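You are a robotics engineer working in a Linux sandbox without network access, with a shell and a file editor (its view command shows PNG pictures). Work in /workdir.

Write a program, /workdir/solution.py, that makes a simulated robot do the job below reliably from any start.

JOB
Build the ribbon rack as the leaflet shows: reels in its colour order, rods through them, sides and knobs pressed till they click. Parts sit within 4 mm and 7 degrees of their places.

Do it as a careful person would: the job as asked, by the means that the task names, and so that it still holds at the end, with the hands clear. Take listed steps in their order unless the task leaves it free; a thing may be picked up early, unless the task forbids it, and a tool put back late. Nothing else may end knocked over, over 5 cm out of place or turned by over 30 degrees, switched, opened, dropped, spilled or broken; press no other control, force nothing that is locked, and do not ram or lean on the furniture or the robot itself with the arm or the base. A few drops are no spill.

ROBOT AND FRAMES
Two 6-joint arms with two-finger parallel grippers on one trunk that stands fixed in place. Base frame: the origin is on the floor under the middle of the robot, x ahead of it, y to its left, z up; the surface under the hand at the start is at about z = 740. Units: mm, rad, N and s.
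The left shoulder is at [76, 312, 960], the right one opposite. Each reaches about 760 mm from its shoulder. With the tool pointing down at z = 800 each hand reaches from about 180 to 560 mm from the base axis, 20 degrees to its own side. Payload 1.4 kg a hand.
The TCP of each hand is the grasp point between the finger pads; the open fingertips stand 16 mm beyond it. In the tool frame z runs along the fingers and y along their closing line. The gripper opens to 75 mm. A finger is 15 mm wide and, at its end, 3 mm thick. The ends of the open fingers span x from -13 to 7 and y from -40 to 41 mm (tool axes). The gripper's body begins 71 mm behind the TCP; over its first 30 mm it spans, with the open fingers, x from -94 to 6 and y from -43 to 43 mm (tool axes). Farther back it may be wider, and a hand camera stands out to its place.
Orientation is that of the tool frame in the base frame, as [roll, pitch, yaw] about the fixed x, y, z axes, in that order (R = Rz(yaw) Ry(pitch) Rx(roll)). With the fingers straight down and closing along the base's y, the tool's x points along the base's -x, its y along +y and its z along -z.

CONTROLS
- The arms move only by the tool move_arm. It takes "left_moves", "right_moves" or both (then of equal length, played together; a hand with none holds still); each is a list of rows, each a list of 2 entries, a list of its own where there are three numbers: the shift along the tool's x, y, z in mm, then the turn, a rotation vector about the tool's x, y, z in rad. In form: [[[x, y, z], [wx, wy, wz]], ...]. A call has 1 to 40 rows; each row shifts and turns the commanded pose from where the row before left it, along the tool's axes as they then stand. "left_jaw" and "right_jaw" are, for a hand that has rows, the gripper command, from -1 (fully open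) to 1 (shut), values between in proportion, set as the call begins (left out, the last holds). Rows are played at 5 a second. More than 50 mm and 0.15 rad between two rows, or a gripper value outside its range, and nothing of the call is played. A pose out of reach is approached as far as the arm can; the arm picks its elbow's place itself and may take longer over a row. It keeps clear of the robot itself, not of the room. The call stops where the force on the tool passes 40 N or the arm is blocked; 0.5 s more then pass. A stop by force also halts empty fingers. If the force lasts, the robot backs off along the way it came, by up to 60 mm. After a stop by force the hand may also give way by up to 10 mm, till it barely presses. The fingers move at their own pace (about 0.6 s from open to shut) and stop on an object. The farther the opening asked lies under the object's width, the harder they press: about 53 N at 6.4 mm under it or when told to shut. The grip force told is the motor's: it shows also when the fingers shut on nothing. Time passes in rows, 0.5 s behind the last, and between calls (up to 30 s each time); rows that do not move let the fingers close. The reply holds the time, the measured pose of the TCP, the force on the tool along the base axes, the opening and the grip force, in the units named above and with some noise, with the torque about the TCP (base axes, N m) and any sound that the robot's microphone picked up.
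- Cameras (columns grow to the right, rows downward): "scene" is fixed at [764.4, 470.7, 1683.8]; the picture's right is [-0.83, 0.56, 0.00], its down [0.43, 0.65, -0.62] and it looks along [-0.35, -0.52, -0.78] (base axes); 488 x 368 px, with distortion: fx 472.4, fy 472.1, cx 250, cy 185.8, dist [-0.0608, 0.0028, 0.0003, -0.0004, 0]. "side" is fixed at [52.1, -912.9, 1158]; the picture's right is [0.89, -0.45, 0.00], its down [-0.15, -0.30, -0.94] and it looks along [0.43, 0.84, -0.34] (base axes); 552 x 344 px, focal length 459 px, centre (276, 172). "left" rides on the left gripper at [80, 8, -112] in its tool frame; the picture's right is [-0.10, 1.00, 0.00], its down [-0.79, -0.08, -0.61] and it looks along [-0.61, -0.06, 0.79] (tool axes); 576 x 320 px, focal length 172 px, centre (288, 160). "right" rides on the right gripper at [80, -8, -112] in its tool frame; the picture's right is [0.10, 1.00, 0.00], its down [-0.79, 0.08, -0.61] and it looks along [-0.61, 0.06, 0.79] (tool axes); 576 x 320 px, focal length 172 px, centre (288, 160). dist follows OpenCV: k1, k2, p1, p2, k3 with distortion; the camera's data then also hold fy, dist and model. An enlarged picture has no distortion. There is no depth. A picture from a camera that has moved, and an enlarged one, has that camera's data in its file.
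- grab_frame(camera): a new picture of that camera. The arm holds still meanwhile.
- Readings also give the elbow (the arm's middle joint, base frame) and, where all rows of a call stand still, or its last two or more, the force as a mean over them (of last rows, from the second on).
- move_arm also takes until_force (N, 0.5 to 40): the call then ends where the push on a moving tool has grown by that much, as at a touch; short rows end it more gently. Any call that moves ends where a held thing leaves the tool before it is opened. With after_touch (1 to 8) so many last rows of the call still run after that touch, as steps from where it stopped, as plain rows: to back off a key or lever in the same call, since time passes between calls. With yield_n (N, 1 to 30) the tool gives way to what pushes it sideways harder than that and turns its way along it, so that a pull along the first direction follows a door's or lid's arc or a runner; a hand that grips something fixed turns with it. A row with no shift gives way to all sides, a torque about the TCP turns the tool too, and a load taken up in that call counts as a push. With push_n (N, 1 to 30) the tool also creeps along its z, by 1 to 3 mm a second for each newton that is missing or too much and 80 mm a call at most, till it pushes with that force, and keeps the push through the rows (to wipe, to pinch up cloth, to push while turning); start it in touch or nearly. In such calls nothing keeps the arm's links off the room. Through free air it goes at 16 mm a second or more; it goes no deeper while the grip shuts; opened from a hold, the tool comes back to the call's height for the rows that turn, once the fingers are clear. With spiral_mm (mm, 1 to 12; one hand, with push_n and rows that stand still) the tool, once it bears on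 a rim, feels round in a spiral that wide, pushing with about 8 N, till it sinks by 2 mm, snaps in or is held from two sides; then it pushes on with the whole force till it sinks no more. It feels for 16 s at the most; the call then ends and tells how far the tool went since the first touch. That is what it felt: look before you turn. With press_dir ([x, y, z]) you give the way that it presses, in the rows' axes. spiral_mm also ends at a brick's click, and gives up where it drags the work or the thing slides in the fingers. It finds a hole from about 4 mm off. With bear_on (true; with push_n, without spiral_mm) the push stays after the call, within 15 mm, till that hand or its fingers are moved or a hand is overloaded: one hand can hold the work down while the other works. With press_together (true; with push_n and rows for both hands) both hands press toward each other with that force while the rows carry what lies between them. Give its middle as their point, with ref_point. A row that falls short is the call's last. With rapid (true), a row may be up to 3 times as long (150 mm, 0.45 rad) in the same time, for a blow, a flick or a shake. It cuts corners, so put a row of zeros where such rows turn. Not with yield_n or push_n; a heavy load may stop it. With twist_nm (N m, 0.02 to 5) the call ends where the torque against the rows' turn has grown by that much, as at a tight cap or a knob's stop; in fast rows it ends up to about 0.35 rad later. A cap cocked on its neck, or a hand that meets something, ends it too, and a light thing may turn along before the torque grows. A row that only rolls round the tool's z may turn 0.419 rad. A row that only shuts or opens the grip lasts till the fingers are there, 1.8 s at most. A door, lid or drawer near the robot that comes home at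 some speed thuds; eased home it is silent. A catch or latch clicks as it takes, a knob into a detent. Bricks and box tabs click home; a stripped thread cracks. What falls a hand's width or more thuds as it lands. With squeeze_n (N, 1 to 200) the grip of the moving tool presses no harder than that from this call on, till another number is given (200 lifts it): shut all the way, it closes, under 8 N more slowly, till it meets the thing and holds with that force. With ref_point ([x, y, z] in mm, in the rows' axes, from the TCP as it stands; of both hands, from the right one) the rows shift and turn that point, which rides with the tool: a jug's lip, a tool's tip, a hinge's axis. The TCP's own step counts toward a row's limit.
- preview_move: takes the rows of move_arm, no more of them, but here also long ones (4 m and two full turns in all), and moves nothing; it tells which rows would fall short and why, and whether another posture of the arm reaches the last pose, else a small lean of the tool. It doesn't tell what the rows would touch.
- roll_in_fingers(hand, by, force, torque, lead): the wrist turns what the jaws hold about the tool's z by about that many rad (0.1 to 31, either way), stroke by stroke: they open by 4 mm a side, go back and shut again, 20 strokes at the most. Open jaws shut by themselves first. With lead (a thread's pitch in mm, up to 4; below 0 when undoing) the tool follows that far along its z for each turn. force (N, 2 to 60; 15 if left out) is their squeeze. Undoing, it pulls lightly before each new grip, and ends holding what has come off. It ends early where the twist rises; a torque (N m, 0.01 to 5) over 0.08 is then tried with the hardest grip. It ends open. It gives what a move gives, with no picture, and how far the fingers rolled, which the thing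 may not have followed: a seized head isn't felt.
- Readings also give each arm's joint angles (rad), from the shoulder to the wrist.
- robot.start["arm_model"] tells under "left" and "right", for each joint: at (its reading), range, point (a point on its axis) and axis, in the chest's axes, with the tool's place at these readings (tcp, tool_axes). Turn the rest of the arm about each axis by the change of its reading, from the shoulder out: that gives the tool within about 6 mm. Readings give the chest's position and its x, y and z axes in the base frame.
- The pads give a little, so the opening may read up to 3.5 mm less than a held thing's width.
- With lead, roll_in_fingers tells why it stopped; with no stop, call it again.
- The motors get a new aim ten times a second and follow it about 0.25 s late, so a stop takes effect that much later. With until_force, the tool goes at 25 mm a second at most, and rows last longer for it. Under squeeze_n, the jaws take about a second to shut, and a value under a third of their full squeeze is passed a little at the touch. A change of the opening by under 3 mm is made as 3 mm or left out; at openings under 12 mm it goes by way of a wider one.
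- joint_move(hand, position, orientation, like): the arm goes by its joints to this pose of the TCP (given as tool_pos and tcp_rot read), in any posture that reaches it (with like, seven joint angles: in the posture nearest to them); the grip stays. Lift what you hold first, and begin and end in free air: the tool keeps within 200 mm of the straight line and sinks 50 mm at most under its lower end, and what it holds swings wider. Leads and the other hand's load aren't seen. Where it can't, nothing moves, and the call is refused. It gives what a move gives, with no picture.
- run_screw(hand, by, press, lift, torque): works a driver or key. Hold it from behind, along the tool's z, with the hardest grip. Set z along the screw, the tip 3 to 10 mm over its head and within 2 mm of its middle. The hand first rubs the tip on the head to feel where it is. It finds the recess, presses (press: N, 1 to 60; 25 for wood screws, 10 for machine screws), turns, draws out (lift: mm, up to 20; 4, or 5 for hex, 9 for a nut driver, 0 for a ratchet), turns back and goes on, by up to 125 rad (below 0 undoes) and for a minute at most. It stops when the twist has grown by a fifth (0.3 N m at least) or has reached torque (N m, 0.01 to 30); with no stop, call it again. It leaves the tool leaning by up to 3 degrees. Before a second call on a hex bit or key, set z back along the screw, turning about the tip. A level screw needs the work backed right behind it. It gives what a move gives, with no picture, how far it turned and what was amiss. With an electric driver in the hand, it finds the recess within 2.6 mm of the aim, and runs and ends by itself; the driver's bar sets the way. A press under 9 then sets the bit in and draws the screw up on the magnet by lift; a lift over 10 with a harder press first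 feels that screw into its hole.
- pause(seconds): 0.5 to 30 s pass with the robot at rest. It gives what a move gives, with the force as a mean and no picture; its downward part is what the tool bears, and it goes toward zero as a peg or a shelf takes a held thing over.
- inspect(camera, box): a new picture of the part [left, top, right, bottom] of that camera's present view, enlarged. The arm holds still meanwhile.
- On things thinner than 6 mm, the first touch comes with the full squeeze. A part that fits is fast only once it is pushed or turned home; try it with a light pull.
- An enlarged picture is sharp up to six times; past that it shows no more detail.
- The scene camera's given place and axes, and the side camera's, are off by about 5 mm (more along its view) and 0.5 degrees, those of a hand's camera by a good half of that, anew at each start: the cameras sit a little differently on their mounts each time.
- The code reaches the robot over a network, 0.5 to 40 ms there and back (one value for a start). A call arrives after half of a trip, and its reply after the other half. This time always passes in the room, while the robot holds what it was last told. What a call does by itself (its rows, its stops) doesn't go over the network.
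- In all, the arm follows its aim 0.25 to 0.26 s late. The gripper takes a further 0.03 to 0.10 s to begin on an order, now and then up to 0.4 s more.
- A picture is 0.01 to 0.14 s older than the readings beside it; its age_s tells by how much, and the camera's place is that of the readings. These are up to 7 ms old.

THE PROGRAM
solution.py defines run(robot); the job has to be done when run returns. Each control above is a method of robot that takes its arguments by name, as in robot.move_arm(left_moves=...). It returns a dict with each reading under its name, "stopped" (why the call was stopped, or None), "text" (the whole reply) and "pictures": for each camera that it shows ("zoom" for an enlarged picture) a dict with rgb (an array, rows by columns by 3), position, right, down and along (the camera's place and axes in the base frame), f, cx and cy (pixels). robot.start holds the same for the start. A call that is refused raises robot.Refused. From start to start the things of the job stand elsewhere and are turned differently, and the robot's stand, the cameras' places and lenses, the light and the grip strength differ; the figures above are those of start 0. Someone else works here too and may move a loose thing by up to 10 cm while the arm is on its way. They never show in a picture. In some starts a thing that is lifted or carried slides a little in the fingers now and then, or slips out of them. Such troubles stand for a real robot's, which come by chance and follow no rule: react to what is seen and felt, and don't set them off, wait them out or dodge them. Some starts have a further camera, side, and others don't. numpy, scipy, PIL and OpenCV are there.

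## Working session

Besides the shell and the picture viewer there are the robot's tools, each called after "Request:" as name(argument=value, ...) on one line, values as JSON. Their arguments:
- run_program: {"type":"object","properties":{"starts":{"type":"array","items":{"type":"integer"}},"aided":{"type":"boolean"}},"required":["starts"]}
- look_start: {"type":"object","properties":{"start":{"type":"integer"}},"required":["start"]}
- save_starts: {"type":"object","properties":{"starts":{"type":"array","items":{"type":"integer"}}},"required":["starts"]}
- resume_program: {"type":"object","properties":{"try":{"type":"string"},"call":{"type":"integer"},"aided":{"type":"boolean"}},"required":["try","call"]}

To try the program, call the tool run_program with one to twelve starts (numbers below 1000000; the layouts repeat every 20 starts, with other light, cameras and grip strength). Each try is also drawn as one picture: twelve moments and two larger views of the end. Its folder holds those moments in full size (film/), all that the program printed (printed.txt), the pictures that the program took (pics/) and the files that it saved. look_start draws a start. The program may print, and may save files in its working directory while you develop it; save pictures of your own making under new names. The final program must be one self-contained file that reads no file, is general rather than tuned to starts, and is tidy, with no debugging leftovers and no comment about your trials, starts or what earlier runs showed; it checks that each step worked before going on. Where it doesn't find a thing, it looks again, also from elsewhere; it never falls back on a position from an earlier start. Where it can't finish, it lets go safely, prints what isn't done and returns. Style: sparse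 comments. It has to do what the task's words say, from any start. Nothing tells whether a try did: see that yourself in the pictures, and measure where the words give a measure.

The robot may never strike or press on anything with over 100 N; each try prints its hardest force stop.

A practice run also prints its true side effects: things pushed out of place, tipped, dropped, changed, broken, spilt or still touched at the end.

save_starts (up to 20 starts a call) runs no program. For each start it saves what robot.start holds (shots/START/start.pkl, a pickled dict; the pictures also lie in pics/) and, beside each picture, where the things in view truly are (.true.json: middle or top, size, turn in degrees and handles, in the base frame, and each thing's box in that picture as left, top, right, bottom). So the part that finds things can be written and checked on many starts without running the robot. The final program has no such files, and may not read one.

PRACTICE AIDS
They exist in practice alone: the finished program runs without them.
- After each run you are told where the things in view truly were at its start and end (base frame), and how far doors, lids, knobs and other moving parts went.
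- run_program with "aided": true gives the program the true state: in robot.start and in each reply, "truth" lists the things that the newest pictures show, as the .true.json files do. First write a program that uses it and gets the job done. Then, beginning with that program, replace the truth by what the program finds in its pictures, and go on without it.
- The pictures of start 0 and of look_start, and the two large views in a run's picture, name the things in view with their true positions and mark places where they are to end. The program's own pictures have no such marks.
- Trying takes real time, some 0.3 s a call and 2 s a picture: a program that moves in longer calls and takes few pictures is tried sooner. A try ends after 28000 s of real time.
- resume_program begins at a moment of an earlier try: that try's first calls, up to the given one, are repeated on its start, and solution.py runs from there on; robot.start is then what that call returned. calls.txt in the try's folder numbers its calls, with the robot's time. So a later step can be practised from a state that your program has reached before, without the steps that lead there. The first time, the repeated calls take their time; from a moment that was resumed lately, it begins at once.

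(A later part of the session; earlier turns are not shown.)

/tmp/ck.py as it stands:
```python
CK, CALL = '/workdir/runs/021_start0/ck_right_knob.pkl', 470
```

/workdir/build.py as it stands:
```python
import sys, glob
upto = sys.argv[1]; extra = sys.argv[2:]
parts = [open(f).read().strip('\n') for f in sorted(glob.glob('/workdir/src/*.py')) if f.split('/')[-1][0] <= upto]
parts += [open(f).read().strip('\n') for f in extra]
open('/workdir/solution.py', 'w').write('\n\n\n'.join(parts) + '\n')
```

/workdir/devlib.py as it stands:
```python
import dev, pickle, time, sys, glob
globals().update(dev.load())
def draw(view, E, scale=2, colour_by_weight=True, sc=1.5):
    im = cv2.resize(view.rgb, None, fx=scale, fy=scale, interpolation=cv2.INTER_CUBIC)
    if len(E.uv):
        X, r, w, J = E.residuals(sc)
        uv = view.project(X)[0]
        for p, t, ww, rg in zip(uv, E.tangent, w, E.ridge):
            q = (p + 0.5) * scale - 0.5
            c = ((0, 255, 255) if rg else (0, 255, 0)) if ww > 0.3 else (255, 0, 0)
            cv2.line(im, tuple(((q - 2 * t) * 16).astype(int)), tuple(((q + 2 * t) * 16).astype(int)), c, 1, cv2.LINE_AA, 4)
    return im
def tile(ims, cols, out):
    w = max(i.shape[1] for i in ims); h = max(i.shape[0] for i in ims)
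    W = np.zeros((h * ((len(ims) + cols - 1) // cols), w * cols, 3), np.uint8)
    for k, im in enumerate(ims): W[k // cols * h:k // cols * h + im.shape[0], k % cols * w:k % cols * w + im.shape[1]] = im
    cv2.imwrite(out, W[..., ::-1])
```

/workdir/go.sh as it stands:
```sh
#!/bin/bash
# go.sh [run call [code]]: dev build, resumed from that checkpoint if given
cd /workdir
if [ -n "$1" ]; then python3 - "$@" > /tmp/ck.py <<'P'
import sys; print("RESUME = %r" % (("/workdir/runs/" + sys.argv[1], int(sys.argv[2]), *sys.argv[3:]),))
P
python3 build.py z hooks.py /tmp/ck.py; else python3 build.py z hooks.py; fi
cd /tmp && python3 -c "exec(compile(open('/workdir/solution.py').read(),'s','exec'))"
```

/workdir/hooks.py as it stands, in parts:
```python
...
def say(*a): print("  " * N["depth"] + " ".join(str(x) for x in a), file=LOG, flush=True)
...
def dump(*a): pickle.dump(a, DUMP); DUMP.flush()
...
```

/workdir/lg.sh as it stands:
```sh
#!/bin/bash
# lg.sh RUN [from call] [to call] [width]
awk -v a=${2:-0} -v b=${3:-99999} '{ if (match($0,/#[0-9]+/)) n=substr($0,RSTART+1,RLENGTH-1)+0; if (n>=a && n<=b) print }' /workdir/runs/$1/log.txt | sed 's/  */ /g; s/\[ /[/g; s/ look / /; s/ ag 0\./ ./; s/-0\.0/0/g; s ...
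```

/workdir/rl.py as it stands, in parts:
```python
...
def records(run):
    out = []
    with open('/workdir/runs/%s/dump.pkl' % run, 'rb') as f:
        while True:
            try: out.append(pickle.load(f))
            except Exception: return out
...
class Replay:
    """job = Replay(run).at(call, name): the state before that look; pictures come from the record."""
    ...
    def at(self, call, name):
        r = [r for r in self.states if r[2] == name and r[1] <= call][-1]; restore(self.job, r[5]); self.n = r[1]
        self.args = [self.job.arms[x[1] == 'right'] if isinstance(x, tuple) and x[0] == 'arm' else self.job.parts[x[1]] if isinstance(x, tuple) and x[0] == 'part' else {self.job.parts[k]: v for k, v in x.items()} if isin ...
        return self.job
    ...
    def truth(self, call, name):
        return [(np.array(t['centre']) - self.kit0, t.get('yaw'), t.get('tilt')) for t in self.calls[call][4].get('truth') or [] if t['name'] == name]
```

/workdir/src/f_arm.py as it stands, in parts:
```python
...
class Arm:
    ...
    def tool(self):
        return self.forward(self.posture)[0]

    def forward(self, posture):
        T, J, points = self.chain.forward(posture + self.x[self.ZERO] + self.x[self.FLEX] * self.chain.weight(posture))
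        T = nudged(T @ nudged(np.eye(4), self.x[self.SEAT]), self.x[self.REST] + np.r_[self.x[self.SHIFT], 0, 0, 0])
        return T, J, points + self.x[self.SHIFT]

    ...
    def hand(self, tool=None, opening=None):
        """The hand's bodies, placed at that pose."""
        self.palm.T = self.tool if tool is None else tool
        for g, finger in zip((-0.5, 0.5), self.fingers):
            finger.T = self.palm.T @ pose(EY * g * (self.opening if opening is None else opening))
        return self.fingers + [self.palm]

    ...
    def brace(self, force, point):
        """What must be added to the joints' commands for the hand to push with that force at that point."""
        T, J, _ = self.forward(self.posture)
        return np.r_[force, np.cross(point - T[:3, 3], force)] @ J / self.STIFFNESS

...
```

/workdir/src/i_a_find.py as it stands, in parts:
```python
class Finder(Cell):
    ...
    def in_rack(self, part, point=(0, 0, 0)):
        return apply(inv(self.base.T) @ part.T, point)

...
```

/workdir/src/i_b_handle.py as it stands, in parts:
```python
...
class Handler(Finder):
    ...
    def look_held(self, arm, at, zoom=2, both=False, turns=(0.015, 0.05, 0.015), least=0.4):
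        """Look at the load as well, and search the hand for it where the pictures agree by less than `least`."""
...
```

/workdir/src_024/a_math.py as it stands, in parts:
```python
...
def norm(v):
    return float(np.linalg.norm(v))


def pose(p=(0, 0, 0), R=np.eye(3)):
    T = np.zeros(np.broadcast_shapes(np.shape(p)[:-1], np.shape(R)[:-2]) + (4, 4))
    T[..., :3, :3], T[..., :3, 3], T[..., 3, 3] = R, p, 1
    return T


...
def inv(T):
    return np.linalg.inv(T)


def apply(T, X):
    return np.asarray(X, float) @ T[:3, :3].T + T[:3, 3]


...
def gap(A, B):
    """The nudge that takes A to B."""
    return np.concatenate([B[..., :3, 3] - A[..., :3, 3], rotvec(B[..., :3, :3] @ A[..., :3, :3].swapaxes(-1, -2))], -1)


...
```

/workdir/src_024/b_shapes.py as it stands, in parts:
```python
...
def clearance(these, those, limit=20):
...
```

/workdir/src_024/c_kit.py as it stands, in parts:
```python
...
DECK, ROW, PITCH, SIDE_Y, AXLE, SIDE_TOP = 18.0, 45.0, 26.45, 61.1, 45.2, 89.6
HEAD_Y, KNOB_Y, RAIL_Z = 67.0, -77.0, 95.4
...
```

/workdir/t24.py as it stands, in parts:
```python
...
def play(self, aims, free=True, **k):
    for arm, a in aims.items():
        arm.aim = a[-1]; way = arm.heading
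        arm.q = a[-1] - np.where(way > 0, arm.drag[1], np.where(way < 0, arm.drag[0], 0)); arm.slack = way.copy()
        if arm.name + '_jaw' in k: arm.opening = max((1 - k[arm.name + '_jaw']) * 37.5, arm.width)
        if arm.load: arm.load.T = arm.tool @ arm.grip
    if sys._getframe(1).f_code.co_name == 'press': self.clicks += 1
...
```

```bash
cd /workdir && cat > x11.py <<'E'
from rl import *
np.set_printoptions(precision=3)
for run, a, b in (("025_start29", 595, 600), ("025_start29", 613, 617), ("025_start41", 804, 808), ("025_start41", 829, 832), ("025_start41", 845, 848), ("025_start42", 645, 652), ("025_start31", 642, 650)):
    R = {r[1]: r for r in records(run) if r[0] == 'call'}
    print(run)
    for n in range(a, b + 1):
        r = R[n][4]
        if R[n][2] != 'move_arm': continue
        print(n, "t%.1f" % r['t'], 'L', np.delete(r['left_joint angles'], 2), r['left_tool_pos'], r['left_wrist_force'], r['left_moment'], r['left_opening'], 'STOP' if r['stopped'] else '')
        print(n, "       R", np.delete(r['right_joint angles'], 2), r['right_tool_pos'], r['right_wrist_force'], r['right_moment'])
print(R[647][4]['text'])
E
python3 x11.py
```

```text
025_start29
595 t1037.6 L [ 0.901  0.586  1.953 -0.075  1.052 -0.438] [297.3, -106.0, 809.5] [-3.2, 7.1, 4.6] [-0.2, -0.02, -0.11] 20.4 
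595        R [-0.195  0.574  2.012  1.101  0.874 -1.843] [304.8, -272.6, 803.7] [5.2, -8.1, -2.6] [0.07, 0.01, 0.03]
597 t1039.9 L [ 0.902  0.585  1.953 -0.082  1.051 -0.435] [297.0, -108.3, 810.8] [-4.8, 16.5, 4.2] [0.06, 0.01, -0.08] 20.4 
597        R [-0.192  0.571  2.016  1.098  0.867 -1.840] [304.6, -271.1, 804.0] [4.2, -14.3, -2.8] [0.05, 0.05, 0.04]
598 t1041.0 L [ 0.904  0.585  1.953 -0.087  1.049 -0.433] [297.0, -109.6, 812.0] [-5.4, 21.6, 4.8] [0.2, -0.07, -0.01] 20.4 
598        R [-0.190  0.571  2.016  1.098  0.864 -1.840] [304.9, -270.1, 804.3] [4.3, -19.9, -1.6] [0.01, 0.02, 0.07]
599 t1042.1 L [ 0.906  0.585  1.951 -0.093  1.047 -0.429] [297.1, -111.3, 813.0] [-5.9, 29.0, 4.2] [0.2, -0.15, -0.02] 20.4 
599        R [-0.188  0.571  2.018  1.098  0.859 -1.840] [305.0, -269.0, 804.7] [4.6, -25.2, -2.6] [-0.08, 0.04, 0.17]
600 t1043.7 L [ 0.901  0.585  1.951 -0.075  1.051 -0.438] [297.2, -107.3, 810.5] [1.8, 1.8, 2.6] [-0.26, -0.09, -0.07] 20.4 STOP
600        R [-0.194  0.571  2.016  1.098  0.876 -1.841] [304.4, -272.8, 803.3] [0.5, -2.1, 0.8] [-0.1, 0.01, 0.08]
025_start29
613 t1062.4 L [ 0.897  0.586  1.953 -0.072  1.051 -0.440] [298.8, -104.8, 809.4] [-0.6, 0.2, 0.1] [-0.01, -0.02, 0.05] 20.4 
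613        R [-0.197  0.567  2.021  1.091  0.871 -1.838] [304.5, -272.9, 803.4] [6.2, -8.1, -2.6] [0.12, 0.03, 0.07]
615 t1064.6 L [ 0.901  0.585  1.951 -0.079  1.049 -0.436] [297.6, -107.5, 811.2] [-2.6, 9.4, -0.4] [0.15, -0.03, 0.06] 20.4 
615        R [-0.194  0.567  2.021  1.091  0.866 -1.836] [304.9, -270.9, 804.2] [4.9, -15.6, -1.3] [0.02, 0.07, 0.14]
616 t1065.8 L [ 0.902  0.585  1.951 -0.086  1.047 -0.435] [297.7, -109.1, 812.5] [-0.8, 13.9, 0.2] [0.33, 0.03, 0.07] 20.4 
616        R [-0.192  0.567  2.021  1.091  0.860 -1.836] [304.9, -270.0, 804.2] [5.8, -19.8, -1.7] [-0.1, 0.09, 0.21]
617 t1067.4 L [ 0.899  0.585  1.953 -0.073  1.051 -0.438] [297.7, -106.1, 810.2] [1.1, 0.7, 0.7] [-0.11, -0.02, -0.11] 20.4 STOP
617        R [-0.195  0.567  2.021  1.091  0.873 -1.838] [304.1, -272.8, 803.2] [-0.4, -2.2, 1.2] [0.09, 0.01, 0.01]
025_start41
805 t1196.5 L [ 0.815  0.517  2.025 -0.182  1.082 -0.600] [345.4, -85.0, 830.1] [-4.3, 6.9, 2.7] [-0.13, -0.05, -0.11] 20.4 
805        R [-0.168  0.492  2.147  0.721  0.611 -1.780] [354.7, -236.9, 805.0] [-5.3, 5.0, 0.6] [-0.18, -0.04, -0.02]
807 t1198.8 L [ 0.817  0.518  2.019 -0.185  1.089 -0.602] [347.5, -86.8, 832.0] [-1.8, 12.7, 2.8] [0.24, 0.12, -0.09] 20.2 
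807        R [-0.162  0.499  2.143  0.731  0.595 -1.789] [353.8, -233.1, 806.2] [-4.8, -2.2, 2.0] [-0.4, -0.05, 0.02]
808 t1200.4 L [ 0.817  0.515  2.025 -0.180  1.082 -0.599] [345.3, -85.5, 831.4] [-1.9, 1.8, 0.7] [-0.06, 0.01, 0.0] 20.2 STOP
808        R [-0.164  0.497  2.145  0.726  0.599 -1.785] [354.2, -234.3, 805.7] [-1.0, 1.2, 0.0] [-0.11, 0.05, -0.03]
025_start41
830 t1227.3 L [ 0.822  0.515  2.025 -0.190  1.082 -0.595] [344.4, -88.4, 832.3] [-0.2, -0.5, -0.1] [-0.07, -0.05, 0.05] 20.2 
830        R [-0.182  0.452  2.197  0.668  0.606 -1.738] [350.8, -239.7, 807.2] [5.5, -8.8, -3.1] [0.02, 0.06, 0.05]
832 t1230.1 L [ 0.827  0.517  2.023 -0.194  1.080 -0.595] [342.4, -91.0, 833.3] [-0.8, -0.5, -0.5] [0.06, 0.08, -0.03] 20.2 STOP
832        R [-0.183  0.452  2.201  0.668  0.606 -1.738] [349.8, -239.7, 806.8] [-0.9, -1.0, -0.4] [0.0, -0.05, 0.03]
025_start41
846 t1248.9 L [ 0.826  0.517  2.023 -0.190  1.084 -0.593] [343.3, -89.6, 832.5] [0.3, 1.0, 1.0] [-0.04, -0.04, -0.04] 20.2 
846        R [-0.192  0.473  2.190  0.686  0.586 -1.766] [350.3, -239.8, 805.6] [4.8, -8.6, -4.3] [0.04, 0.08, 0.05]
848 t1251.4 L [ 0.827  0.517  2.023 -0.194  1.079 -0.593] [342.4, -90.9, 833.3] [-0.8, 1.1, 0.4] [0.1, 0.06, -0.02] 20.2 STOP
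848        R [-0.192  0.475  2.190  0.686  0.588 -1.761] [349.3, -239.8, 805.4] [-0.2, -1.4, -0.5] [0.0, 0.01, -0.03]
025_start42
648 t1006.6 L [ 0.941  0.597  1.930 -0.082  1.152 -0.449] [300.8, -115.7, 808.0] [-3.9, 16.4, 3.1] [-0.02, -0.08, -0.02] 20.3 
648        R [-0.298  0.539  2.126  1.018  0.756 -2.044] [304.5, -276.6, 800.2] [5.2, -13.6, -3.0] [-0.09, 0.13, 0.03]
649 t1007.7 L [ 0.942  0.597  1.929 -0.086  1.152 -0.449] [301.3, -117.4, 808.9] [-7.2, 24.6, 2.9] [-0.03, -0.06, -0.04] 20.3 
649        R [-0.297  0.538  2.129  1.014  0.752 -2.044] [304.5, -275.8, 800.7] [4.8, -18.6, -3.3] [-0.12, 0.09, -0.02]
650 t1008.9 L [ 0.942  0.597  1.929 -0.093  1.152 -0.447] [301.7, -118.7, 810.2] [-4.0, 27.2, 2.5] [0.11, 0.09, -0.03] 20.3 
650        R [-0.293  0.536  2.133  1.014  0.747 -2.046] [303.4, -273.9, 800.9] [3.8, -24.2, -5.8] [-0.27, 0.02, 0.03]
651 t1010.0 L [ 0.944  0.597  1.927 -0.096  1.150 -0.445] [301.8, -119.9, 810.9] [-5.2, 34.3, 1.8] [0.08, -0.02, -0.04] 20.3 
651        R [-0.291  0.536  2.136  1.012  0.744 -2.046] [302.8, -272.7, 800.7] [1.7, -25.9, -3.9] [-0.4, 0.05, 0.06]
652 t1011.6 L [ 0.941  0.597  1.930 -0.077  1.154 -0.450] [301.2, -114.9, 807.5] [0.2, 0.6, -0.9] [-0.13, -0.04, -0.07] 20.5 STOP
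652        R [-0.297  0.536  2.131  1.012  0.757 -2.049] [304.1, -276.4, 800.0] [0.6, -3.3, -0.5] [-0.1, 0.09, 0.06]
025_start31
643 t1023.6 L [ 0.710  0.670  1.763  0.089  1.014 -0.693] [393.4, -71.7, 812.6] [-5.6, 7.7, 2.8] [-0.15, -0.1, -0.16] 20.4 
643        R [-0.171  0.894  1.569  1.299  0.565 -1.888] [397.6, -238.4, 802.8] [7.6, -11.2, -3.7] [0.11, -0.02, -0.02]
645 t1026.0 L [ 0.714  0.670  1.761  0.082  1.012 -0.691] [393.7, -73.9, 814.2] [-5.5, 15.9, 3.1] [-0.03, -0.13, -0.13] 20.4 
645        R [-0.168  0.892  1.571  1.293  0.560 -1.883] [398.1, -236.8, 803.3] [4.9, -17.7, -3.1] [0.09, 0.02, -0.02]
646 t1027.2 L [ 0.716  0.670  1.759  0.077  1.012 -0.689] [394.4, -75.5, 815.3] [-5.8, 21.0, 3.3] [0.11, -0.21, -0.1] 20.4 
646        R [-0.164  0.890  1.573  1.290  0.557 -1.881] [398.6, -235.6, 803.5] [4.0, -22.0, -2.9] [-0.05, 0.0, -0.04]
647 t1028.3 L [ 0.717  0.670  1.758  0.072  1.011 -0.688] [394.5, -77.3, 816.3] [-6.0, 26.9, 3.9] [0.23, -0.21, -0.02] 20.4 
647        R [-0.162  0.890  1.573  1.286  0.553 -1.878] [399.1, -234.6, 803.7] [1.7, -26.3, -3.1] [-0.11, 0.04, -0.04]
648 t1029.5 L [ 0.717  0.670  1.756  0.068  1.011 -0.686] [394.7, -78.6, 817.2] [-5.2, 30.8, 3.2] [0.25, -0.18, -0.09] 20.4 
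648        R [-0.161  0.888  1.574  1.281  0.552 -1.873] [399.7, -233.9, 803.8] [3.9, -31.5, -3.5] [-0.07, -0.06, -0.02]
649 t1031.2 L [ 0.712  0.670  1.761  0.089  1.011 -0.693] [393.0, -72.7, 814.0] [-0.8, 1.6, -0.7] [-0.16, 0.0, -0.2] 20.4 STOP
649        R [-0.168  0.892  1.573  1.292  0.567 -1.881] [397.7, -238.0, 802.5] [2.3, -2.1, -1.0] [-0.05, 0.03, 0.12]
t: 1028.3
left_tool_pos: [394.5, -77.3, 816.3]
left_tcp_rot: [3.068, 0.822, 1.515]
left_wrist_force: [-6.0, 26.9, 3.9]
left_moment: [0.23, -0.21, -0.02]
left_opening: 20.4
left_grip_force: 59.8
left_joint angles: [0.717, 0.67, 0.0, 1.758, 0.072, 1.011, -0.688]
left_elbow: [199.2, 179.0, 1167.1]
right_tool_pos: [399.1, -234.6, 803.7]
right_tcp_rot: [2.485, 0.995, -2.136]
right_wrist_force: [1.7, -26.3, -3.1]
right_moment: [-0.11, 0.04, -0.04]
right_opening: 20.4
right_grip_force: 59.9
right_joint angles: [-0.162, 0.89, 0.0, 1.573, 1.286, 0.553, -1.878]
right_elbow: [282.0, -335.9, 1126.1]
left joints allow a turn about the tool's z of: [1.396, -2.793]
right joints allow a turn about the tool's z of: [4.014, -0.175]
chest position: [-0.0, 0.2, 959.9]
chest axes: [[1.0, 0.0, 0.0001], [0.0, 1.0, 0.0], [-0.0001, 0.0, 1.0]]
stops so far: 1
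```

```bash
cd /workdir && cat t25.py; python3 t25.py 025_start29 590 635 | cut -c1-250; ./lg.sh 025_start29 572 640 170 | head -70
```

```text
from rl import *
R = Replay(sys.argv[1])
for n in range(int(sys.argv[2]), int(sys.argv[3])):
    r = R.calls[n]
    if r[2] in ('inspect', 'grab_frame'):
        print(n, r[3]['camera'][0], *['%s %s y%s t%s' % (k[-4:], *t) for k in ('rod', 'rod knob', 'rack side') for t in R.truth(n, k) if -130 < t[0][1] < 30 and t[0][0] < 20])
592 r rod [-44.5   1.0  45.0] y-179.0 t90 knob [-45.5 -96.0  45.0] y2.0 t91 side [  0.5 -62.0  53.0] y-89.0 t0
594 r rod [-44.5   1.0  44.0] y-179.0 t90 knob [-44.5 -87.0  43.0] y2.0 t91 side [  0.5 -62.0  53.0] y-89.0 t0
596 r rod [-44.5   1.0  44.0] y-180.0 t90 knob [-43.5 -80.0  44.0] y1.0 t90 side [  0.5 -62.0  53.0] y-89.0 t0
606 r rod [-44.5   1.0  44.0] y-180.0 t90 knob [-45.5 -97.0  42.0] y2.0 t90 side [  0.5 -62.0  53.0] y-89.0 t0
610 r rod [-44.5   1.0  44.0] y-180.0 t90 knob [-44.5 -95.0  44.0] y3.0 t91 side [  0.5 -62.0  53.0] y-89.0 t0
612 r rod [-44.5   1.0  44.0] y-180.0 t90 knob [-44.5 -86.0  44.0] y2.0 t91 side [  0.5 -62.0  53.0] y-89.0 t0
614 r rod [-44.5   1.0  44.0] y-180.0 t90 knob [-43.5 -80.0  44.0] y0.0 t90 side [  0.5 -62.0  53.0] y-89.0 t0
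623 r rod [-44.5   1.0  44.0] y-180.0 t90 knob [-45.5 -97.0  42.0] y1.0 t90 side [  0.5 -62.0  53.0] y-89.0 t0
626 r rod [-44.5   1.0  44.0] y-180.0 t90 knob [-44.5 -95.0  44.0] y2.0 t91 side [  0.5 -62.0  53.0] y-89.0 t0
628 r rod [-44.5   1.0  44.0] y-180.0 t90 knob [-44.5 -86.0  44.0] y2.0 t91 side [  0.5 -62.0  53.0] y-89.0 t0
630 r rod [-44.5   1.0  44.0] y-180.0 t90 knob [-44.5 -79.0  44.0] y1.0 t90 side [  0.5 -62.0  53.0] y-89.0 t0
 #572 l p166 .82 d0.6 b0.81
 #572 t995 set_knob right
 #575 r p167 .66 d1.2 b0.86 | 0.65 [-45.2 -121.6 65.5] r [0.3 0] slip 0.3
 #577 r p168 .73 d0.8 b0.86 | 0.43 [-43.5 -107.5 44.6] r [-0.1 -0.3] slip -0.4
 #580 l p169 .56 d1.2 b0.69
 #582 l p170 .63 d0.6 b0.52
 #585 r p171 .68 d0.4 b0.86 | 0.29 [-44.5 -106.7 43.6] r [-0.4 0] slip 0 err [0.8 2.3 -1.6]
 #585 t1026 find_in_hand right
 refit 0.57 [-45.3 -106.1 42.6] [0.4 -0.3] 2 views
 refit 0.57 [-45.2 -106.6 42.7] [0.5 -0.4] 2 views
 same p172 .09 [0.8 2.3 -1.6]
 settle x2 miss [-0.5 0 0.3] [-0.1 -0.1 0.3]
 #592 r p173 .76 d0.3 b0.86 | 0.55 [-45.8 -97 45.8] r [-0.1 0.3] slip -0.1 err [0.8 1.9 -0.8]
 #594 r p174 .58 d0.9 b0.72 | 0.49 [-44 -89.1 44.9] r [-0.2 0] slip -0.1 err [0.1 2.4 -1.9]
 #596 r p175 .68 d1.1 b0.74 | 0.49 [-43.8 -82.1 46] r [-0.2 0] slip -0.1 err [0.5 2.6 -2]
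 #596 t1038 press
 push right F [4.2 -14.3 -2.8] at [-40.9 -86.6 56] left F [-4.8 16.5 4.2] at [-45.9 82.3 55.8]
 push right F [4.2 -19.9 -1.6] at [-40.7 -85.7 56.2] left F [-5.3 21.6 4.8] at [-45.8 81 56.5]
 push right F [4.5 -25.2 -2.6] at [-40.6 -84.5 56.6] left F [-5.8 29 4.2] at [-45.7 79.2 57.7]
 #600 move_arm stops so far: 1|stopped in row 3 (left hand): the arm was blocked (hand on something outside); the commanded pose is now the measured one
 #601 joint_move stops so far: 1
 #602 joint_move stops so far: 1
 push right F [0 -0.8 -0.2] at [-41.6 -86.8 55.6] left F [-0.9 1.9 0.8] at [-47.4 82.2 55.6]
 #603 move_arm stops so far: 1
 push right F [0.6 -0.8 0.2] at [-41.6 -86.8 55.6] left F [0.6 0.4 0.8] at [-46.9 82.5 55.6]
 #604 move_arm stops so far: 1
 push right F [0.4 0 0.1] at [-41.6 -86.8 55.6] left F [0.2 0.1 0.7] at [-46.6 82.8 55.5]
 #605 move_arm stops so far: 1
 #606 r p176 .70 d0.5 b0.76 | 0.63 [-45.9 -98.5 43.9] r [-0.6 0.8] slip 0.3 err [0.5 2.1 -1.9]
 #607 move_arm stops so far: 1
 #608 move_arm stops so far: 1
 #609 move_arm stops so far: 1
 settle x3 miss [-0.2 0.8 0.3] [-0.1 0 0.2]
 #610 r p177 .70 d0.7 b0.82 | 0.67 [-44.6 -96.8 45.9] r [-0.1 0.7] slip -0.1 err [0.6 2.3 -1.9]
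 #611 move_arm stops so far: 1
 #612 r p178 .68 d0.6 b0.74 | 0.66 [-44.1 -88.7 45.4] r [0.2 0.1] slip -0.2 err [0.1 3.2 -1.4]
 #613 move_arm stops so far: 1
 #614 r p179 .67 d1.2 b0.71 | 0.47 [-44.2 -82.5 46.1] r [-0.1 0.2] slip 0 err [0.6 3.1 -2.1]
 #614 t1062 press
 #615 move_arm stops so far: 1
 push right F [4.9 -15.6 -1.3] at [-40.5 -87 56.2] left F [-2.6 9.4 -0.4] at [-46.2 82.2 55.9]
 #616 move_arm stops so far: 1
 push right F [5.7 -19.8 -1.7] at [-40.2 -85.9 56.5] left F [-0.8 13.9 0.2] at [-45.7 81 56.7]
 #617 move_arm stops so far: 2|stopped in row 3 (left hand): the arm was blocked (hand on something outside); the commanded pose is now the measured one
 #618 joint_move stops so far: 2
 #619 joint_move stops so far: 2
 push right F [1.2 -0.4 1] at [-40.9 -87.1 55.9] left F [-0.1 -0.2 0.7] at [-46.8 82.7 55.5]
 #620 move_arm stops so far: 2
 push right F [1.3 -0.1 -0.2] at [-40.9 -87.1 55.9] left F [0.4 0.3 1.1] at [-46.8 82.7 55.5]
 #621 move_arm stops so far: 2
 push right F [-0.2 0 0.6] at [-40.9 -87.1 55.9] left F [0.4 0.1 0.8] at [-46.8 82.7 55.5]
 #622 move_arm stops so far: 2
 #623 r p180 .68 d0.9 b0.73 | 0.60 [-45.8 -98 43.6] r [-0.4 1] slip 0.2 err [0.2 1.7 -1.6]
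 #624 move_arm stops so far: 2
 #625 move_arm stops so far: 2
 settle x2 miss [-0.2 0.2 -0.1] [-0.1 0 -0.1]
 #626 r p181 .74 d0.3 b0.78 | 0.71 [-44.9 -96.6 45.4] r [-0.1 0.7] slip -0.1 err [0.5 2.2 -1.3]
 #627 move_arm stops so far: 2
 #628 r p182 .69 d0.5 b0.74 | 0.64 [-44.3 -87.5 45.4] r [0.3 0.5] slip -0.2 err [0.1 1.9 -1.4]
 #629 move_arm stops so far: 2
 #630 r p183 .66 d1.5 b0.73 | 0.43 [-44.6 -82 46.1] r [0.1 0.3] slip -0.1 err [-0.1 3.5 -2.1]
 #630 t1084 press
 #631 move_arm stops so far: 2
 push right F [5.3 -14.8 -3.6] at [-40.9 -86.8 56.1] left F [-0.8 9.5 0.2] at [-46.3 82 56]
 #632 move_arm stops so far: 2
 push right F [3.2 -18.9 -1.8] at [-40.8 -85.8 56.4] left F [-1.4 14.9 0.1] at [-45.9 81.2 56.6]
 #633 move_arm stops so far: 3|stopped in row 3 (left hand): the arm was blocked (hand on something outside); the commanded pose is now the measured one
 #634 joint_move stops so far: 3
 #635 joint_move stops so far: 3
 push right F [0.4 -0.7 -0.3] at [-41.3 -87 55.7] left F [-0.2 -0.3 0.8] at [-46.8 82.7 55.5]
```

```bash
cd /workdir && for r in runs/024_start{20,28,37,38} runs/025_start{29,31,33,39,41,42,47}; do echo "== $r"; awk '/set_side/{k=1} /set_rod/{k=0} k' $r/log.txt | grep -A1 -B1 -E "heard" | grep push | sed 's/at .*//' | tr -s ' ' | tr '\n' ';' | cut -c1-200; echo; done; grep -n "stopped" runs/02[45]*/log.txt | grep -v "left hand): the arm was blocked" | cut -c1-220 | head -20
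```

```text
== runs/024_start20
 push left F [-3.5 3.8 14.9] ; push left F [-8.3 7.7 20.2] ; push right F [-9.9 -0.7 9.9] ; push right F [-10.0 -1.7 14.1] ;

== runs/024_start28
 push left F [-7.1 8.5 9.2] ; push left F [-3.4 4.2 16.5] ; push right F [-9.4 -3.1 10.1] ; push right F [-7.3 -1.9 13.5] ;

== runs/024_start37
 push left F [-10.6 11.6 10.1] ; push left F [-4.7 4.2 15.7] ; push right F [-10.4 -1.4 10.8] ; push right F [-6.2 0.0 17.7] ;

== runs/024_start38
 push left F [-7.5 4.6 8.5] ; push left F [-7.1 3.8 14.0] ; push right F [-8.1 -3.0 8.7] ; push right F [-7.7 -4.2 14.7] ;

== runs/025_start29
 push left F [-9.5 12.4 7.6] ; push left F [-3.4 4.0 13.6] ; push right F [-5.2 1.1 8.5] ; push right F [-4.5 -0.3 14.4] ;

== runs/025_start31
 push left F [-5.4 3.1 7.5] ; push right F [-5.2 0.4 16.1] ; push right F [-6.2 -2.3 21.5] ;

== runs/025_start33
 push left F [-4.9 6.5 15.5] ; push left F [-1.7 1.0 21.3] ; push right F [-8.5 -1.0 9.3] ; push right F [-9.9 -1.7 16.0] ;

== runs/025_start39
 push left F [-5.1 3.4 7.6] ; push left F [-5.0 2.2 13.3] ; push right F [-5.4 -1.4 15.7] ; push right F [-9.3 -3.3 21.5] ;

== runs/025_start41
 push left F [-5.9 6.1 7.6] ; push left F [-9.6 8.9 12.9] ; push right F [-6.2 -1.8 10.6] ; push right F [-6.0 -0.4 15.8] ;

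== runs/025_start42
 push left F [-1.9 0.7 13.5] ; push left F [-2.8 1.8 20.1] ; push right F [-2.5 0.6 15.0] ; push right F [-6.1 -1.4 19.5] ;

== runs/025_start47
 push left F [-5.0 4.5 15.4] ; push left F [-7.7 6.5 19.9] ; push right F [-5.1 -1.3 8.4] ; push right F [-8.1 -4.2 14.4] ;

runs/025_start39/log.txt:550:    #567 move_arm stopped in row 7 (left hand): the held thing left the tool; the commanded pose is now the measured one
runs/025_start39/log.txt:551:    SNAG a move was cut short: stopped in row 7 (left hand): the held thing left the tool; the commanded pose is now the measured one
runs/025_start39/log.txt:643:END took 2591 cpu 242 {'joint_move': 24, 'move_arm': 1877, 'inspect': 291, 'grab_frame': 121, 'pause': 24} 1158.4 722 ['the right rod sticks', 'the base is not to be found', 'a move was cut s
```

```bash
cd /workdir && cat > mkck.py <<'E'
from rl import *
run, call = sys.argv[1], int(sys.argv[2])
st = [r for r in records(run) if r[0] == 'state' and r[1] <= call]
r = [s for s in st if s[1] == st[-1][1]][0]
pickle.dump(r[5], open('/workdir/runs/%s/ck_%d.pkl' % (run, r[1]), 'wb')); print(r[1:5])
E
python3 mkck.py 025_start29 595
cat > x12.py <<'E'
L, R = job.arms
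part = R.load; place = job.places[part]; head = pose((place[0, 3], HEAD_Y, AXLE))
job.look_held(R, part.at, 3)
way = job.base.T[:3, 1]
pushes = {R: (way, part.at), L: (-way, apply(job.base.T, head[:3, 3]))}
free = {a: a.aim for a in pushes}; newton = {a: a.brace(*p) for a, p in pushes.items()}
say("newton", newton[L] * 1000, newton[R] * 1000)
job.clicks = 0
try:
    for f in range(3, 34, 3):
        job.play({a: np.array([free[a] + f * newton[a]]) for a in pushes}, False)
        say(f, "t", N["t"], *["%s F %s at %s off %s" % (a.name, a.force, a.tool[:3, 3], 1000 * (a.aim - a.q)) for a in pushes])
        if job.clicks: break
except Snag as e:
    say("SNAG", e)
for _ in range(2): job.play({a: np.linspace(a.aim, a.q, 3)[1:] for a in pushes}, False)
job.look_held(R, part.at, 3)
E
./go.sh 025_start29 595 "exec(open('/workdir/x12.py').read(), globals(), locals()) if 0 else exec(open('/workdir/x12.py').read(), dict(globals(), job=job))"
```

```text
(595, 'look_held', [('arm', 'right'), array([-44.2, -81.4,  45.7]), 3], {})
```

Request:
resume_program(try="025_start29", call=595, aided=true)

```text
start 29: the program ran to its end; ended at 1050 s after 14 calls; force stops 0; side effects: rr side0 is still touched; rr side1 is still touched; rr rod1 is still touched; rr knob1 is still touched; picture: runs/026_start29/film.png
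truly, at the start (base frame, mm): rod middle [383.0, 115.0, 769.0], turned -90.0 degrees; rod middle [383.0, -495.0, 769.0], turned -90.0 degrees; red ribbon reel middle [463.0, -355.0, 777.0], turned 180.0 degrees; orange ribbon reel middle [303.0, -25.0, 777.0], turned 180.0 degrees; yellow ribbon reel middle [463.0, 45.0, 777.0], turned 180.0 degrees; green ribbon reel middle [303.0, -425.0, 777.0], turned 180.0 degrees; teal ribbon reel middle [463.0, -25.0, 777.0], turned 180.0 degrees; blue ribbon reel middle [463.0, -425.0, 777.0], turned 180.0 degrees; purple ribbon reel middle [303.0, -355.0, 777.0], turned 180.0 degrees; pink ribbon reel middle [303.0, 45.0, 777.0], turned 180.0 degrees; top rail middle [493.0, -190.0, 764.0], turned -90.0 degrees; rack side middle [383.0, 185.0, 798.0], turned -90.0 degrees; rod knob middle [383.0, 10.0, 761.0], turned 0.0 degrees; rack side middle [383.0, -565.0, 798.0], turned -90.0 degrees; rod knob middle [383.0, -390.0, 761.0], turned 0.0 degrees; rack base middle [344.0, -190.0, 763.0], turned -90.0 degrees
truly, at the end (base frame, mm): rod middle [393.0, -190.0, 794.0], turned -180.0 degrees; rod middle [303.0, -189.0, 794.0], turned -180.0 degrees; red ribbon reel middle [304.0, -150.0, 796.0], turned -180.0 degrees; orange ribbon reel middle [302.0, -177.0, 795.0], turned -180.0 degrees; yellow ribbon reel middle [303.0, -205.0, 795.0], turned -180.0 degrees; green ribbon reel middle [303.0, -232.0, 796.0], turned -180.0 degrees; teal ribbon reel middle [393.0, -152.0, 796.0], turned 180.0 degrees; blue ribbon reel middle [393.0, -179.0, 796.0], turned -180.0 degrees; purple ribbon reel middle [394.0, -206.0, 796.0], turned -180.0 degrees; pink ribbon reel middle [394.0, -230.0, 796.0], turned -180.0 degrees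; top rail middle [493.0, -190.0, 764.0], turned -90.0 degrees; rack side middle [348.0, -130.0, 803.0], turned -90.0 degrees; rod knob middle [383.0, 10.0, 761.0], turned 0.0 degrees; rack side middle [348.0, -252.0, 803.0], turned -89.0 degrees; rod knob middle [304.0, -270.0, 794.0], turned 0.0 degrees; rack base middle [345.0, -191.0, 763.0], turned -90.0 degrees
```

```bash
cd /workdir; cut -c1-260 runs/026_start29/log.txt
```

```text
#596 look r p1 ag 0.66 d1.0 b0.71 | 0.47 [-43.8 -82.1  46.0] r [-0.2  0.0] slip -0.1 err [ 0.5  2.5 -2.0]
newton [  2.9  -1.6  -3.8 -17.4  -7.2   0.1] [  3.1   0.4   1.0   4.5 -15.2   0.0]
3 t 1040.5 right F [  5.4 -10.2  -2.8] at [-40.8 -87.8  55.7] off [ 25.6 -19.9  13.4  -5.3 -78.0  10.4] left F [-3.2  9.3  4.4] at [-45.7  83.6  55.1] off [ 16.0  16.6 -24.8 -89.5 -12.5   5.2]
6 t 1041.2 right F [  5.5 -12.0  -3.6] at [-40.8 -87.1  55.6] off [  33.1  -17.4   14.3   12.0 -121.6    8.4] left F [-5.1 13.8  2.8] at [-45.7  83.0  55.5] off [  24.0   12.1  -36.0 -139.6  -33.2    5.4]
9 t 1042.0 right F [  4.7 -13.9  -1.0] at [-40.6 -86.6  55.8] off [  42.3  -16.3   17.1   25.7 -163.6    8.4] left F [-4.4 17.0  3.5] at [-45.9  82.3  55.8] off [  31.7    8.0  -47.6 -188.8  -54.5    4.6]
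12 t 1042.8 right F [  6.3 -17.9  -3.4] at [-40.7 -86.0  56.1] off [  49.9  -13.0   18.8   39.8 -207.9    8.3] left F [-3.8 19.2  3.8] at [-45.7  81.4  56.4] off [  40.0    2.7  -57.8 -239.1  -74.7    3.2]
15 t 1043.5 right F [  3.3 -19.6  -3.6] at [-40.4 -85.5  56.1] off [  58.2  -11.6   21.7   54.8 -251.6    8.4] left F [-4.0 22.1  4.0] at [-45.6  80.7  56.8] off [  48.2   -2.1  -69.1 -288.2  -96.1    3.2]
18 t 1044.2 right F [  3.4 -22.4  -2.6] at [-40.4 -84.9  56.4] off [  66.0   -8.7   24.0   69.0 -295.3    6.5] left F [-5.6 25.7  3.2] at [-45.5  80.3  57.1] off [  56.7   -6.7  -80.7 -338.3 -117.6    1.8]
21 t 1045.1 right F [  3.0 -25.3  -3.0] at [-40.4 -84.6  56.6] off [  75.1   -7.0   26.7   82.1 -338.9    6.2] left F [-4.1 26.2  3.8] at [-45.8  79.3  57.6] off [  64.6  -11.2  -92.2 -386.4 -137.7    0.0]
#604 move_arm stops so far: 1|stopped in row 1 (left hand): the arm was blocked (hand on something outside); the commanded pose is now the measured one
#605 joint_move stops so far: 1
#606 joint_move stops so far: 1
SNAG a move was cut short: stopped in row 1 (left hand): the arm was blocked (hand on something outside); the commanded pose is now the measured one
#607 move_arm stops so far: 1
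#608 move_arm stops so far: 1
#609 look r p2 ag 0.72 d3.3 b0.72 | 0.65 [-43.6 -83.7  46.6] r [-0.1  0.1] slip 0.0 err [-0.2  4.3 -2.6]
END took 81 cpu 5 {'inspect': 8, 'move_arm': 61, 'joint_move': 9} 1049.6 609 []
```

```bash
cd /workdir && ls runs/026_start29/pics runs/026_start29/ov; python3 - <<'E'
import cv2, glob, numpy as np
fs = sorted(glob.glob('/workdir/runs/026_start29/pics/*.png'))
print(fs)
im = cv2.imread(fs[-1]); cv2.imwrite('/workdir/v/a.png', cv2.resize(im, None, fx=2, fy=2, interpolation=cv2.INTER_CUBIC))
E
```

```text
runs/026_start29/ov:
001.jpg
002.jpg

runs/026_start29/pics:
652_zoom.json
652_zoom.png
665_zoom.json
665_zoom.png
['/workdir/runs/026_start29/pics/652_zoom.png', '/workdir/runs/026_start29/pics/665_zoom.png']
```

View /workdir/v/a.png

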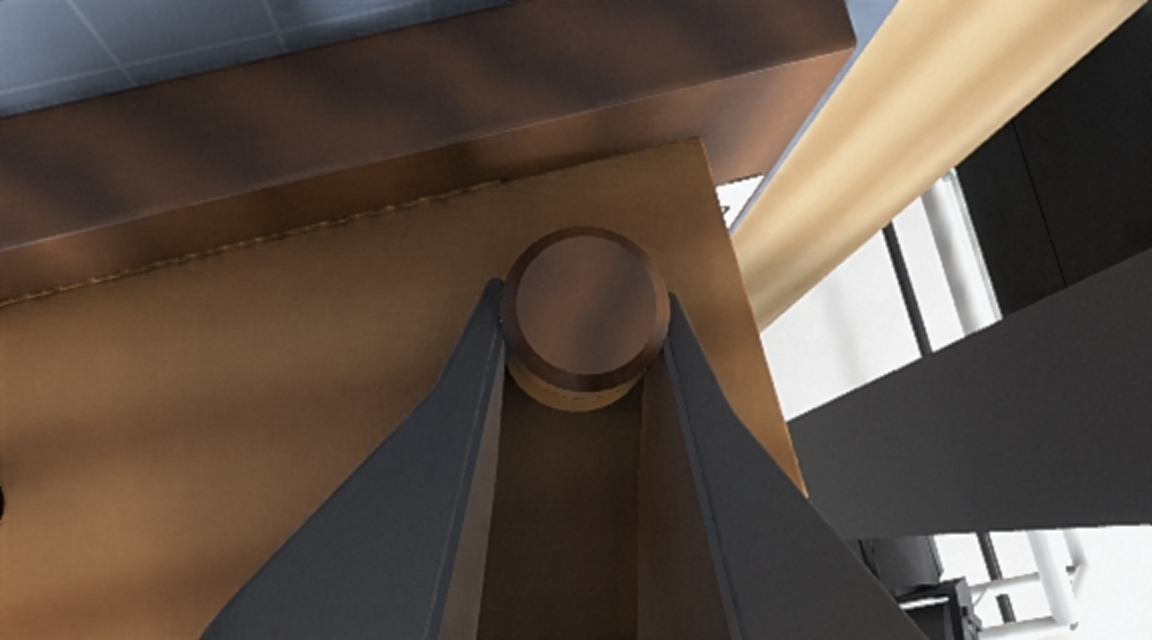

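```bash
cd /workdir && cat > x13.py <<'E'
from rl import *
for run, calls in (("025_start29", (595, 613)), ("025_start42", (646,)), ("025_start31", (535, 602, 643)), ("025_start47", (544, 612)), ("025_start41", (805, 830))):
    R = Replay(run)
    for c in calls:
        job = R.at(c, 'look_held'); out = []
        for a, side in zip(job.arms, ("left side", "right side")):
            f = a.hand()[:2]; T = inv(job.base.T) @ a.tool
            out += [a.name[0], "tcp", T[:3, 3], "tilt %.0f" % np.degrees(np.arctan2(abs(T[1, 2]), -T[2, 2])), "roll %.0f" % np.degrees(np.arcsin(T[2, 1])), "yaw %.1f" % np.degrees(np.arcsin(T[1, 1])), "gap %.1f" % clearance(f, [job.parts[side]], 20), "|"]
        print(run, c, *out, 'grip', job.arms[1].grip[:3, 3], 'knob', job.in_rack(job.arms[1].load), [t[0] - job.base.at for t in R.truth(c + 1, 'rod knob') if -130 < t[0][1] < 0 and t[0][2] > 30])
E
python3 x13.py
```

```text
025_start29 595 l tcp [-44.4  84.3  54.8] tilt 45 roll -0 yaw -0.0 gap 2.7 | r tcp [-40.3 -87.0  55.4] tilt 47 roll 20 yaw -0.2 gap 5.1 | grip [ 3.1 -0.2 11.3] knob [-43.5 -81.2  45.7] [array([-42.5, -79.9,  44.0])]
025_start29 613 l tcp [-44.8  83.3  55.4] tilt 45 roll -0 yaw -0.3 gap 1.6 | r tcp [-40.9 -87.4  55.3] tilt 47 roll 19 yaw 0.5 gap 5.4 | grip [ 3.2 -0.1 11.2] knob [-44.1 -81.7  45.7] [array([-42.3, -79.9,  44.0])]
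025_start42 646 l tcp [-44.1  85.0  55.6] tilt 45 roll 0 yaw -0.5 gap 3.2 | r tcp [-43.0 -90.3  52.9] tilt 54 roll 11 yaw 0.3 gap 7.1 | grip [ 1.1  0.2 14.2] knob [-44.9 -79.6  43.7] [array([-42.8, -82.1,  43.9])]
025_start31 535 l tcp [-42.3  84.1  55.9] tilt 45 roll -0 yaw -0.7 gap 2.3 | r tcp [-45.0 -90.1  54.5] tilt 44 roll -0 yaw -0.1 gap 8.2 | grip [-0.6 -0.1 13.2] knob [-44.9 -80.4  45.4] [array([-44.0, -80.5,  44.0])]
025_start31 602 l tcp [46.5 83.7 55.7] tilt 45 roll 0 yaw 0.1 gap 2.0 | r tcp [ 46.1 -94.7  49.0] tilt 61 roll 0 yaw -0.1 gap 10.9 | grip [ 1.1  0.1 16.0] knob [ 45.9 -81.2  40.4] [array([ 47.4, -83.3,  42.0]), array([-43.6, -79.3,  44.0])]
025_start31 643 l tcp [46.3 86.6 56.0] tilt 45 roll 0 yaw 0.4 gap 4.5 | r tcp [ 48.4 -99.5  52.8] tilt 64 roll 20 yaw 1.0 gap 14.5 | grip [ 1.5  0.1 15.5] knob [ 45.7 -86.4  45.0] [array([ 45.6, -90.8,  46.0]), array([-43.4, -75.8,  44.0])]
025_start47 544 l tcp [-43.2  85.5  54.6] tilt 45 roll 0 yaw -0.5 gap 3.7 | r tcp [-44.4 -92.5  54.5] tilt 54 roll 1 yaw 1.6 gap 9.2 | grip [ 0.9  0.1 16.6] knob [-44.2 -79.5  44.1] [array([-42.6, -82.0,  43.9])]
025_start47 612 l tcp [46.4 85.7 53.5] tilt 45 roll -0 yaw 0.3 gap 3.9 | r tcp [ 45.0 -88.4  54.4] tilt 44 roll 0 yaw 0.6 gap 6.5 | grip [ 1.5 -0.2 12.9] knob [ 45.3 -80.4  44.1] [array([ 45.5, -80.9,  43.9]), array([-43.5, -77.9,  43.9])]
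025_start41 805 l tcp [-42.2  85.4  56.0] tilt 45 roll -0 yaw -1.1 gap 3.5 | r tcp [-44.9 -92.7  52.8] tilt 53 roll 0 yaw 0.7 gap 9.6 | grip [ 0.8  0.1 16.3] knob [-45.0 -80.2  42.4] [array([-40.9, -82.7,  42.9])]
025_start41 830 l tcp [-44.5  80.6  57.3] tilt 46 roll 0 yaw -0.6 gap -1.3 | r tcp [-43.9 -93.0  54.9] tilt 54 roll 0 yaw 1.2 gap 9.7 | grip [ 1.0  0.2 15.8] knob [-43.9 -80.9  44.8] [array([-45.3, -87.6,  44.9])]
```

```bash
cd /workdir && cat > x14.py <<'E'
from rl import *
for run, c, ok in (("025_start29", 595, 21), ("025_start29", 613, 15), ("025_start42", 646, 26), ("025_start31", 602, 26), ("025_start31", 643, 26), ("025_start41", 805, 9), ("025_start41", 830, 0), ("025_start47", 544, 26)):
    R = Replay(run); job = R.at(c, 'look_held'); L, Rt = job.arms; way = job.base.T[:3, 1]; part = Rt.load
    nw = {Rt: Rt.brace(way, part.at), L: L.brace(-way, apply(job.base.T, (job.places[part][0, 3], HEAD_Y, AXLE)))}
    print(run, c)
    for f in (0, 9, 15, 21, 26, 30):
        if f > ok + 9.5 or f < ok - 7: continue
        cmd = {a: a.chain.forward(a.aim + f * nw[a])[0] for a in job.arms}; act = {a: a.chain.forward(a.q)[0] for a in job.arms}
        out = [f, 'ok ' if f <= ok else 'BLK']
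        for a in job.arms: d = gap(act[a], cmd[a]); out += [a.name[0], d[:3], "%.0f %.2f" % (norm(d[:3]), norm(d[3:])), np.rint(1000 * (a.aim + f * nw[a] - a.q)).astype(int) if a is L else '']
        out += ["cc %.0f" % clearance(L.hand(cmd[L]), Rt.hand(cmd[Rt]), 150), "ca %.0f" % clearance(L.hand(cmd[L]), Rt.hand(act[Rt]), 150), "ac %.0f" % clearance(L.hand(act[L]), Rt.hand(cmd[Rt]), 150)]
        print(*out)
E
python3 x14.py
```

```text
025_start29 595
15 ok  l [  6.0 -78.5  72.8] 107 0.40 [  53   -3  -71 -298 -103    8] r [-0.2 53.0 27.3] 60 0.24  cc 14 ca 38 ac 61
21 ok  l [   1.6 -100.6  106.8] 147 0.54 [  71  -13  -94 -402 -148    8] r [-0.9 68.9 37.8] 79 0.33  cc -3 ca 14 ac 56
26 BLK l [  -4.4 -116.3  136.2] 179 0.67 [  86  -21 -113 -488 -185    8] r [-0.9 81.3 47.1] 94 0.40  cc -7 ca 16 ac 52
30 BLK l [ -10.5 -126.9  160.2] 205 0.77 [  98  -27 -128 -557 -215    9] r [-0.5 90.6 54.7] 106 0.46  cc -1 ca 27 ac 42
025_start29 613
9 ok  l [  5.0 -44.7  41.8] 61 0.22 [  28  -15  -35 -157  -66    0] r [ 1.3 35.9 17.4] 40 0.15  cc 50 ca 70 ac 68
15 ok  l [  4.6 -70.8  73.2] 102 0.37 [  45  -25  -58 -261 -110    0] r [-0.3 52.9 27.3] 60 0.24  cc 22 ca 43 ac 62
21 BLK l [  1.2 -93.4 106.9] 142 0.52 [  63  -34  -81 -365 -154    0] r [-1.3 68.8 37.9] 79 0.33  cc -2 ca 20 ac 58
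025_start42 646
21 ok  l [   3.7 -104.9  108.1] 151 0.53 [  67   -6 -107 -388 -140    7] r [-10.3  59.1  39.1] 72 0.30  cc -2 ca 20 ac 67
26 ok  l [  -2.1 -121.7  139.0] 185 0.66 [  81  -14 -126 -475 -176    7] r [-12.2  69.6  47.9] 85 0.37  cc -8 ca 21 ac 58
30 BLK l [  -8.3 -133.0  164.3] 212 0.76 [  93  -21 -141 -545 -205    7] r [-13.4  77.4  55.0] 96 0.43  cc -4 ca 29 ac 49
025_start31 602
21 ok  l [  -7.2 -102.1   88.5] 135 0.49 [  92   -2  -98 -306 -206   12] r [-5.9 59.5 36.9] 70 0.31  cc 3 ca 29 ac 66
26 ok  l [ -15.7 -120.0  112.5] 165 0.60 [ 112   -8 -113 -378 -257   12] r [-8.0 70.8 45.2] 84 0.37  cc -3 ca 20 ac 55
30 BLK l [ -24.0 -132.9  131.9] 189 0.69 [ 128  -14 -125 -435 -298   13] r [-9.6 79.4 51.9] 95 0.41  cc -12 ca 26 ac 47
025_start31 643
21 ok  l [  -9.6 -101.4   87.0] 134 0.49 [  94   -6  -81 -323 -206   13] r [ 3.1 70.0 40.2] 81 0.24  cc -1 ca 36 ac 63
26 ok  l [ -18.5 -119.3  110.7] 164 0.60 [ 114  -13  -95 -394 -258   14] r [ 2.8 81.9 47.6] 95 0.29  cc 3 ca 29 ac 50
30 BLK l [ -27.0 -132.1  130.0] 187 0.70 [ 131  -18 -107 -451 -299   14] r [ 2.7 91.1 53.6] 106 0.34  cc 8 ca 24 ac 39
025_start41 805
9 ok  l [  6.1 -47.6  40.9] 63 0.22 [  36    8  -44 -176  -61   11] r [-4.0 27.4 16.7] 32 0.17  cc 55 ca 74 ac 85
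15 BLK l [  3.6 -71.7  72.5] 102 0.37 [  55    0  -66 -273 -111   12] r [-7.9 42.8 27.3] 51 0.26  cc 29 ca 45 ac 72
025_start41 830
0 ok  l [ 1.5  3.3 -1.2] 4 0.01 [-7  0  0 10  0 -2] r [2.1 8.1 7.3] 11 0.04  cc 92 ca 96 ac 90
9 BLK l [  4.1 -38.2  41.6] 57 0.21 [  22  -13  -32 -136  -77   -2] r [-6.6 33.4 21.3] 40 0.15  cc 56 ca 79 ac 78
025_start47 544
21 ok  l [ 15.5 -87.7  86.3] 124 0.49 [  63   -2  -89 -343 -190    9] r [-15.6  54.3  47.5] 74 0.34  cc 11 ca 40 ac 76
26 ok  l [  12.7 -102.9  110.3] 151 0.61 [  77   -9 -107 -418 -237   10] r [-19.8  63.6  58.4] 89 0.41  cc 0 ca 26 ac 63
30 BLK l [   9.1 -113.7  129.8] 173 0.70 [  89  -14 -121 -478 -274   10] r [-23.4  70.4  67.3] 100 0.47  cc -2 ca 25 ac 52
```

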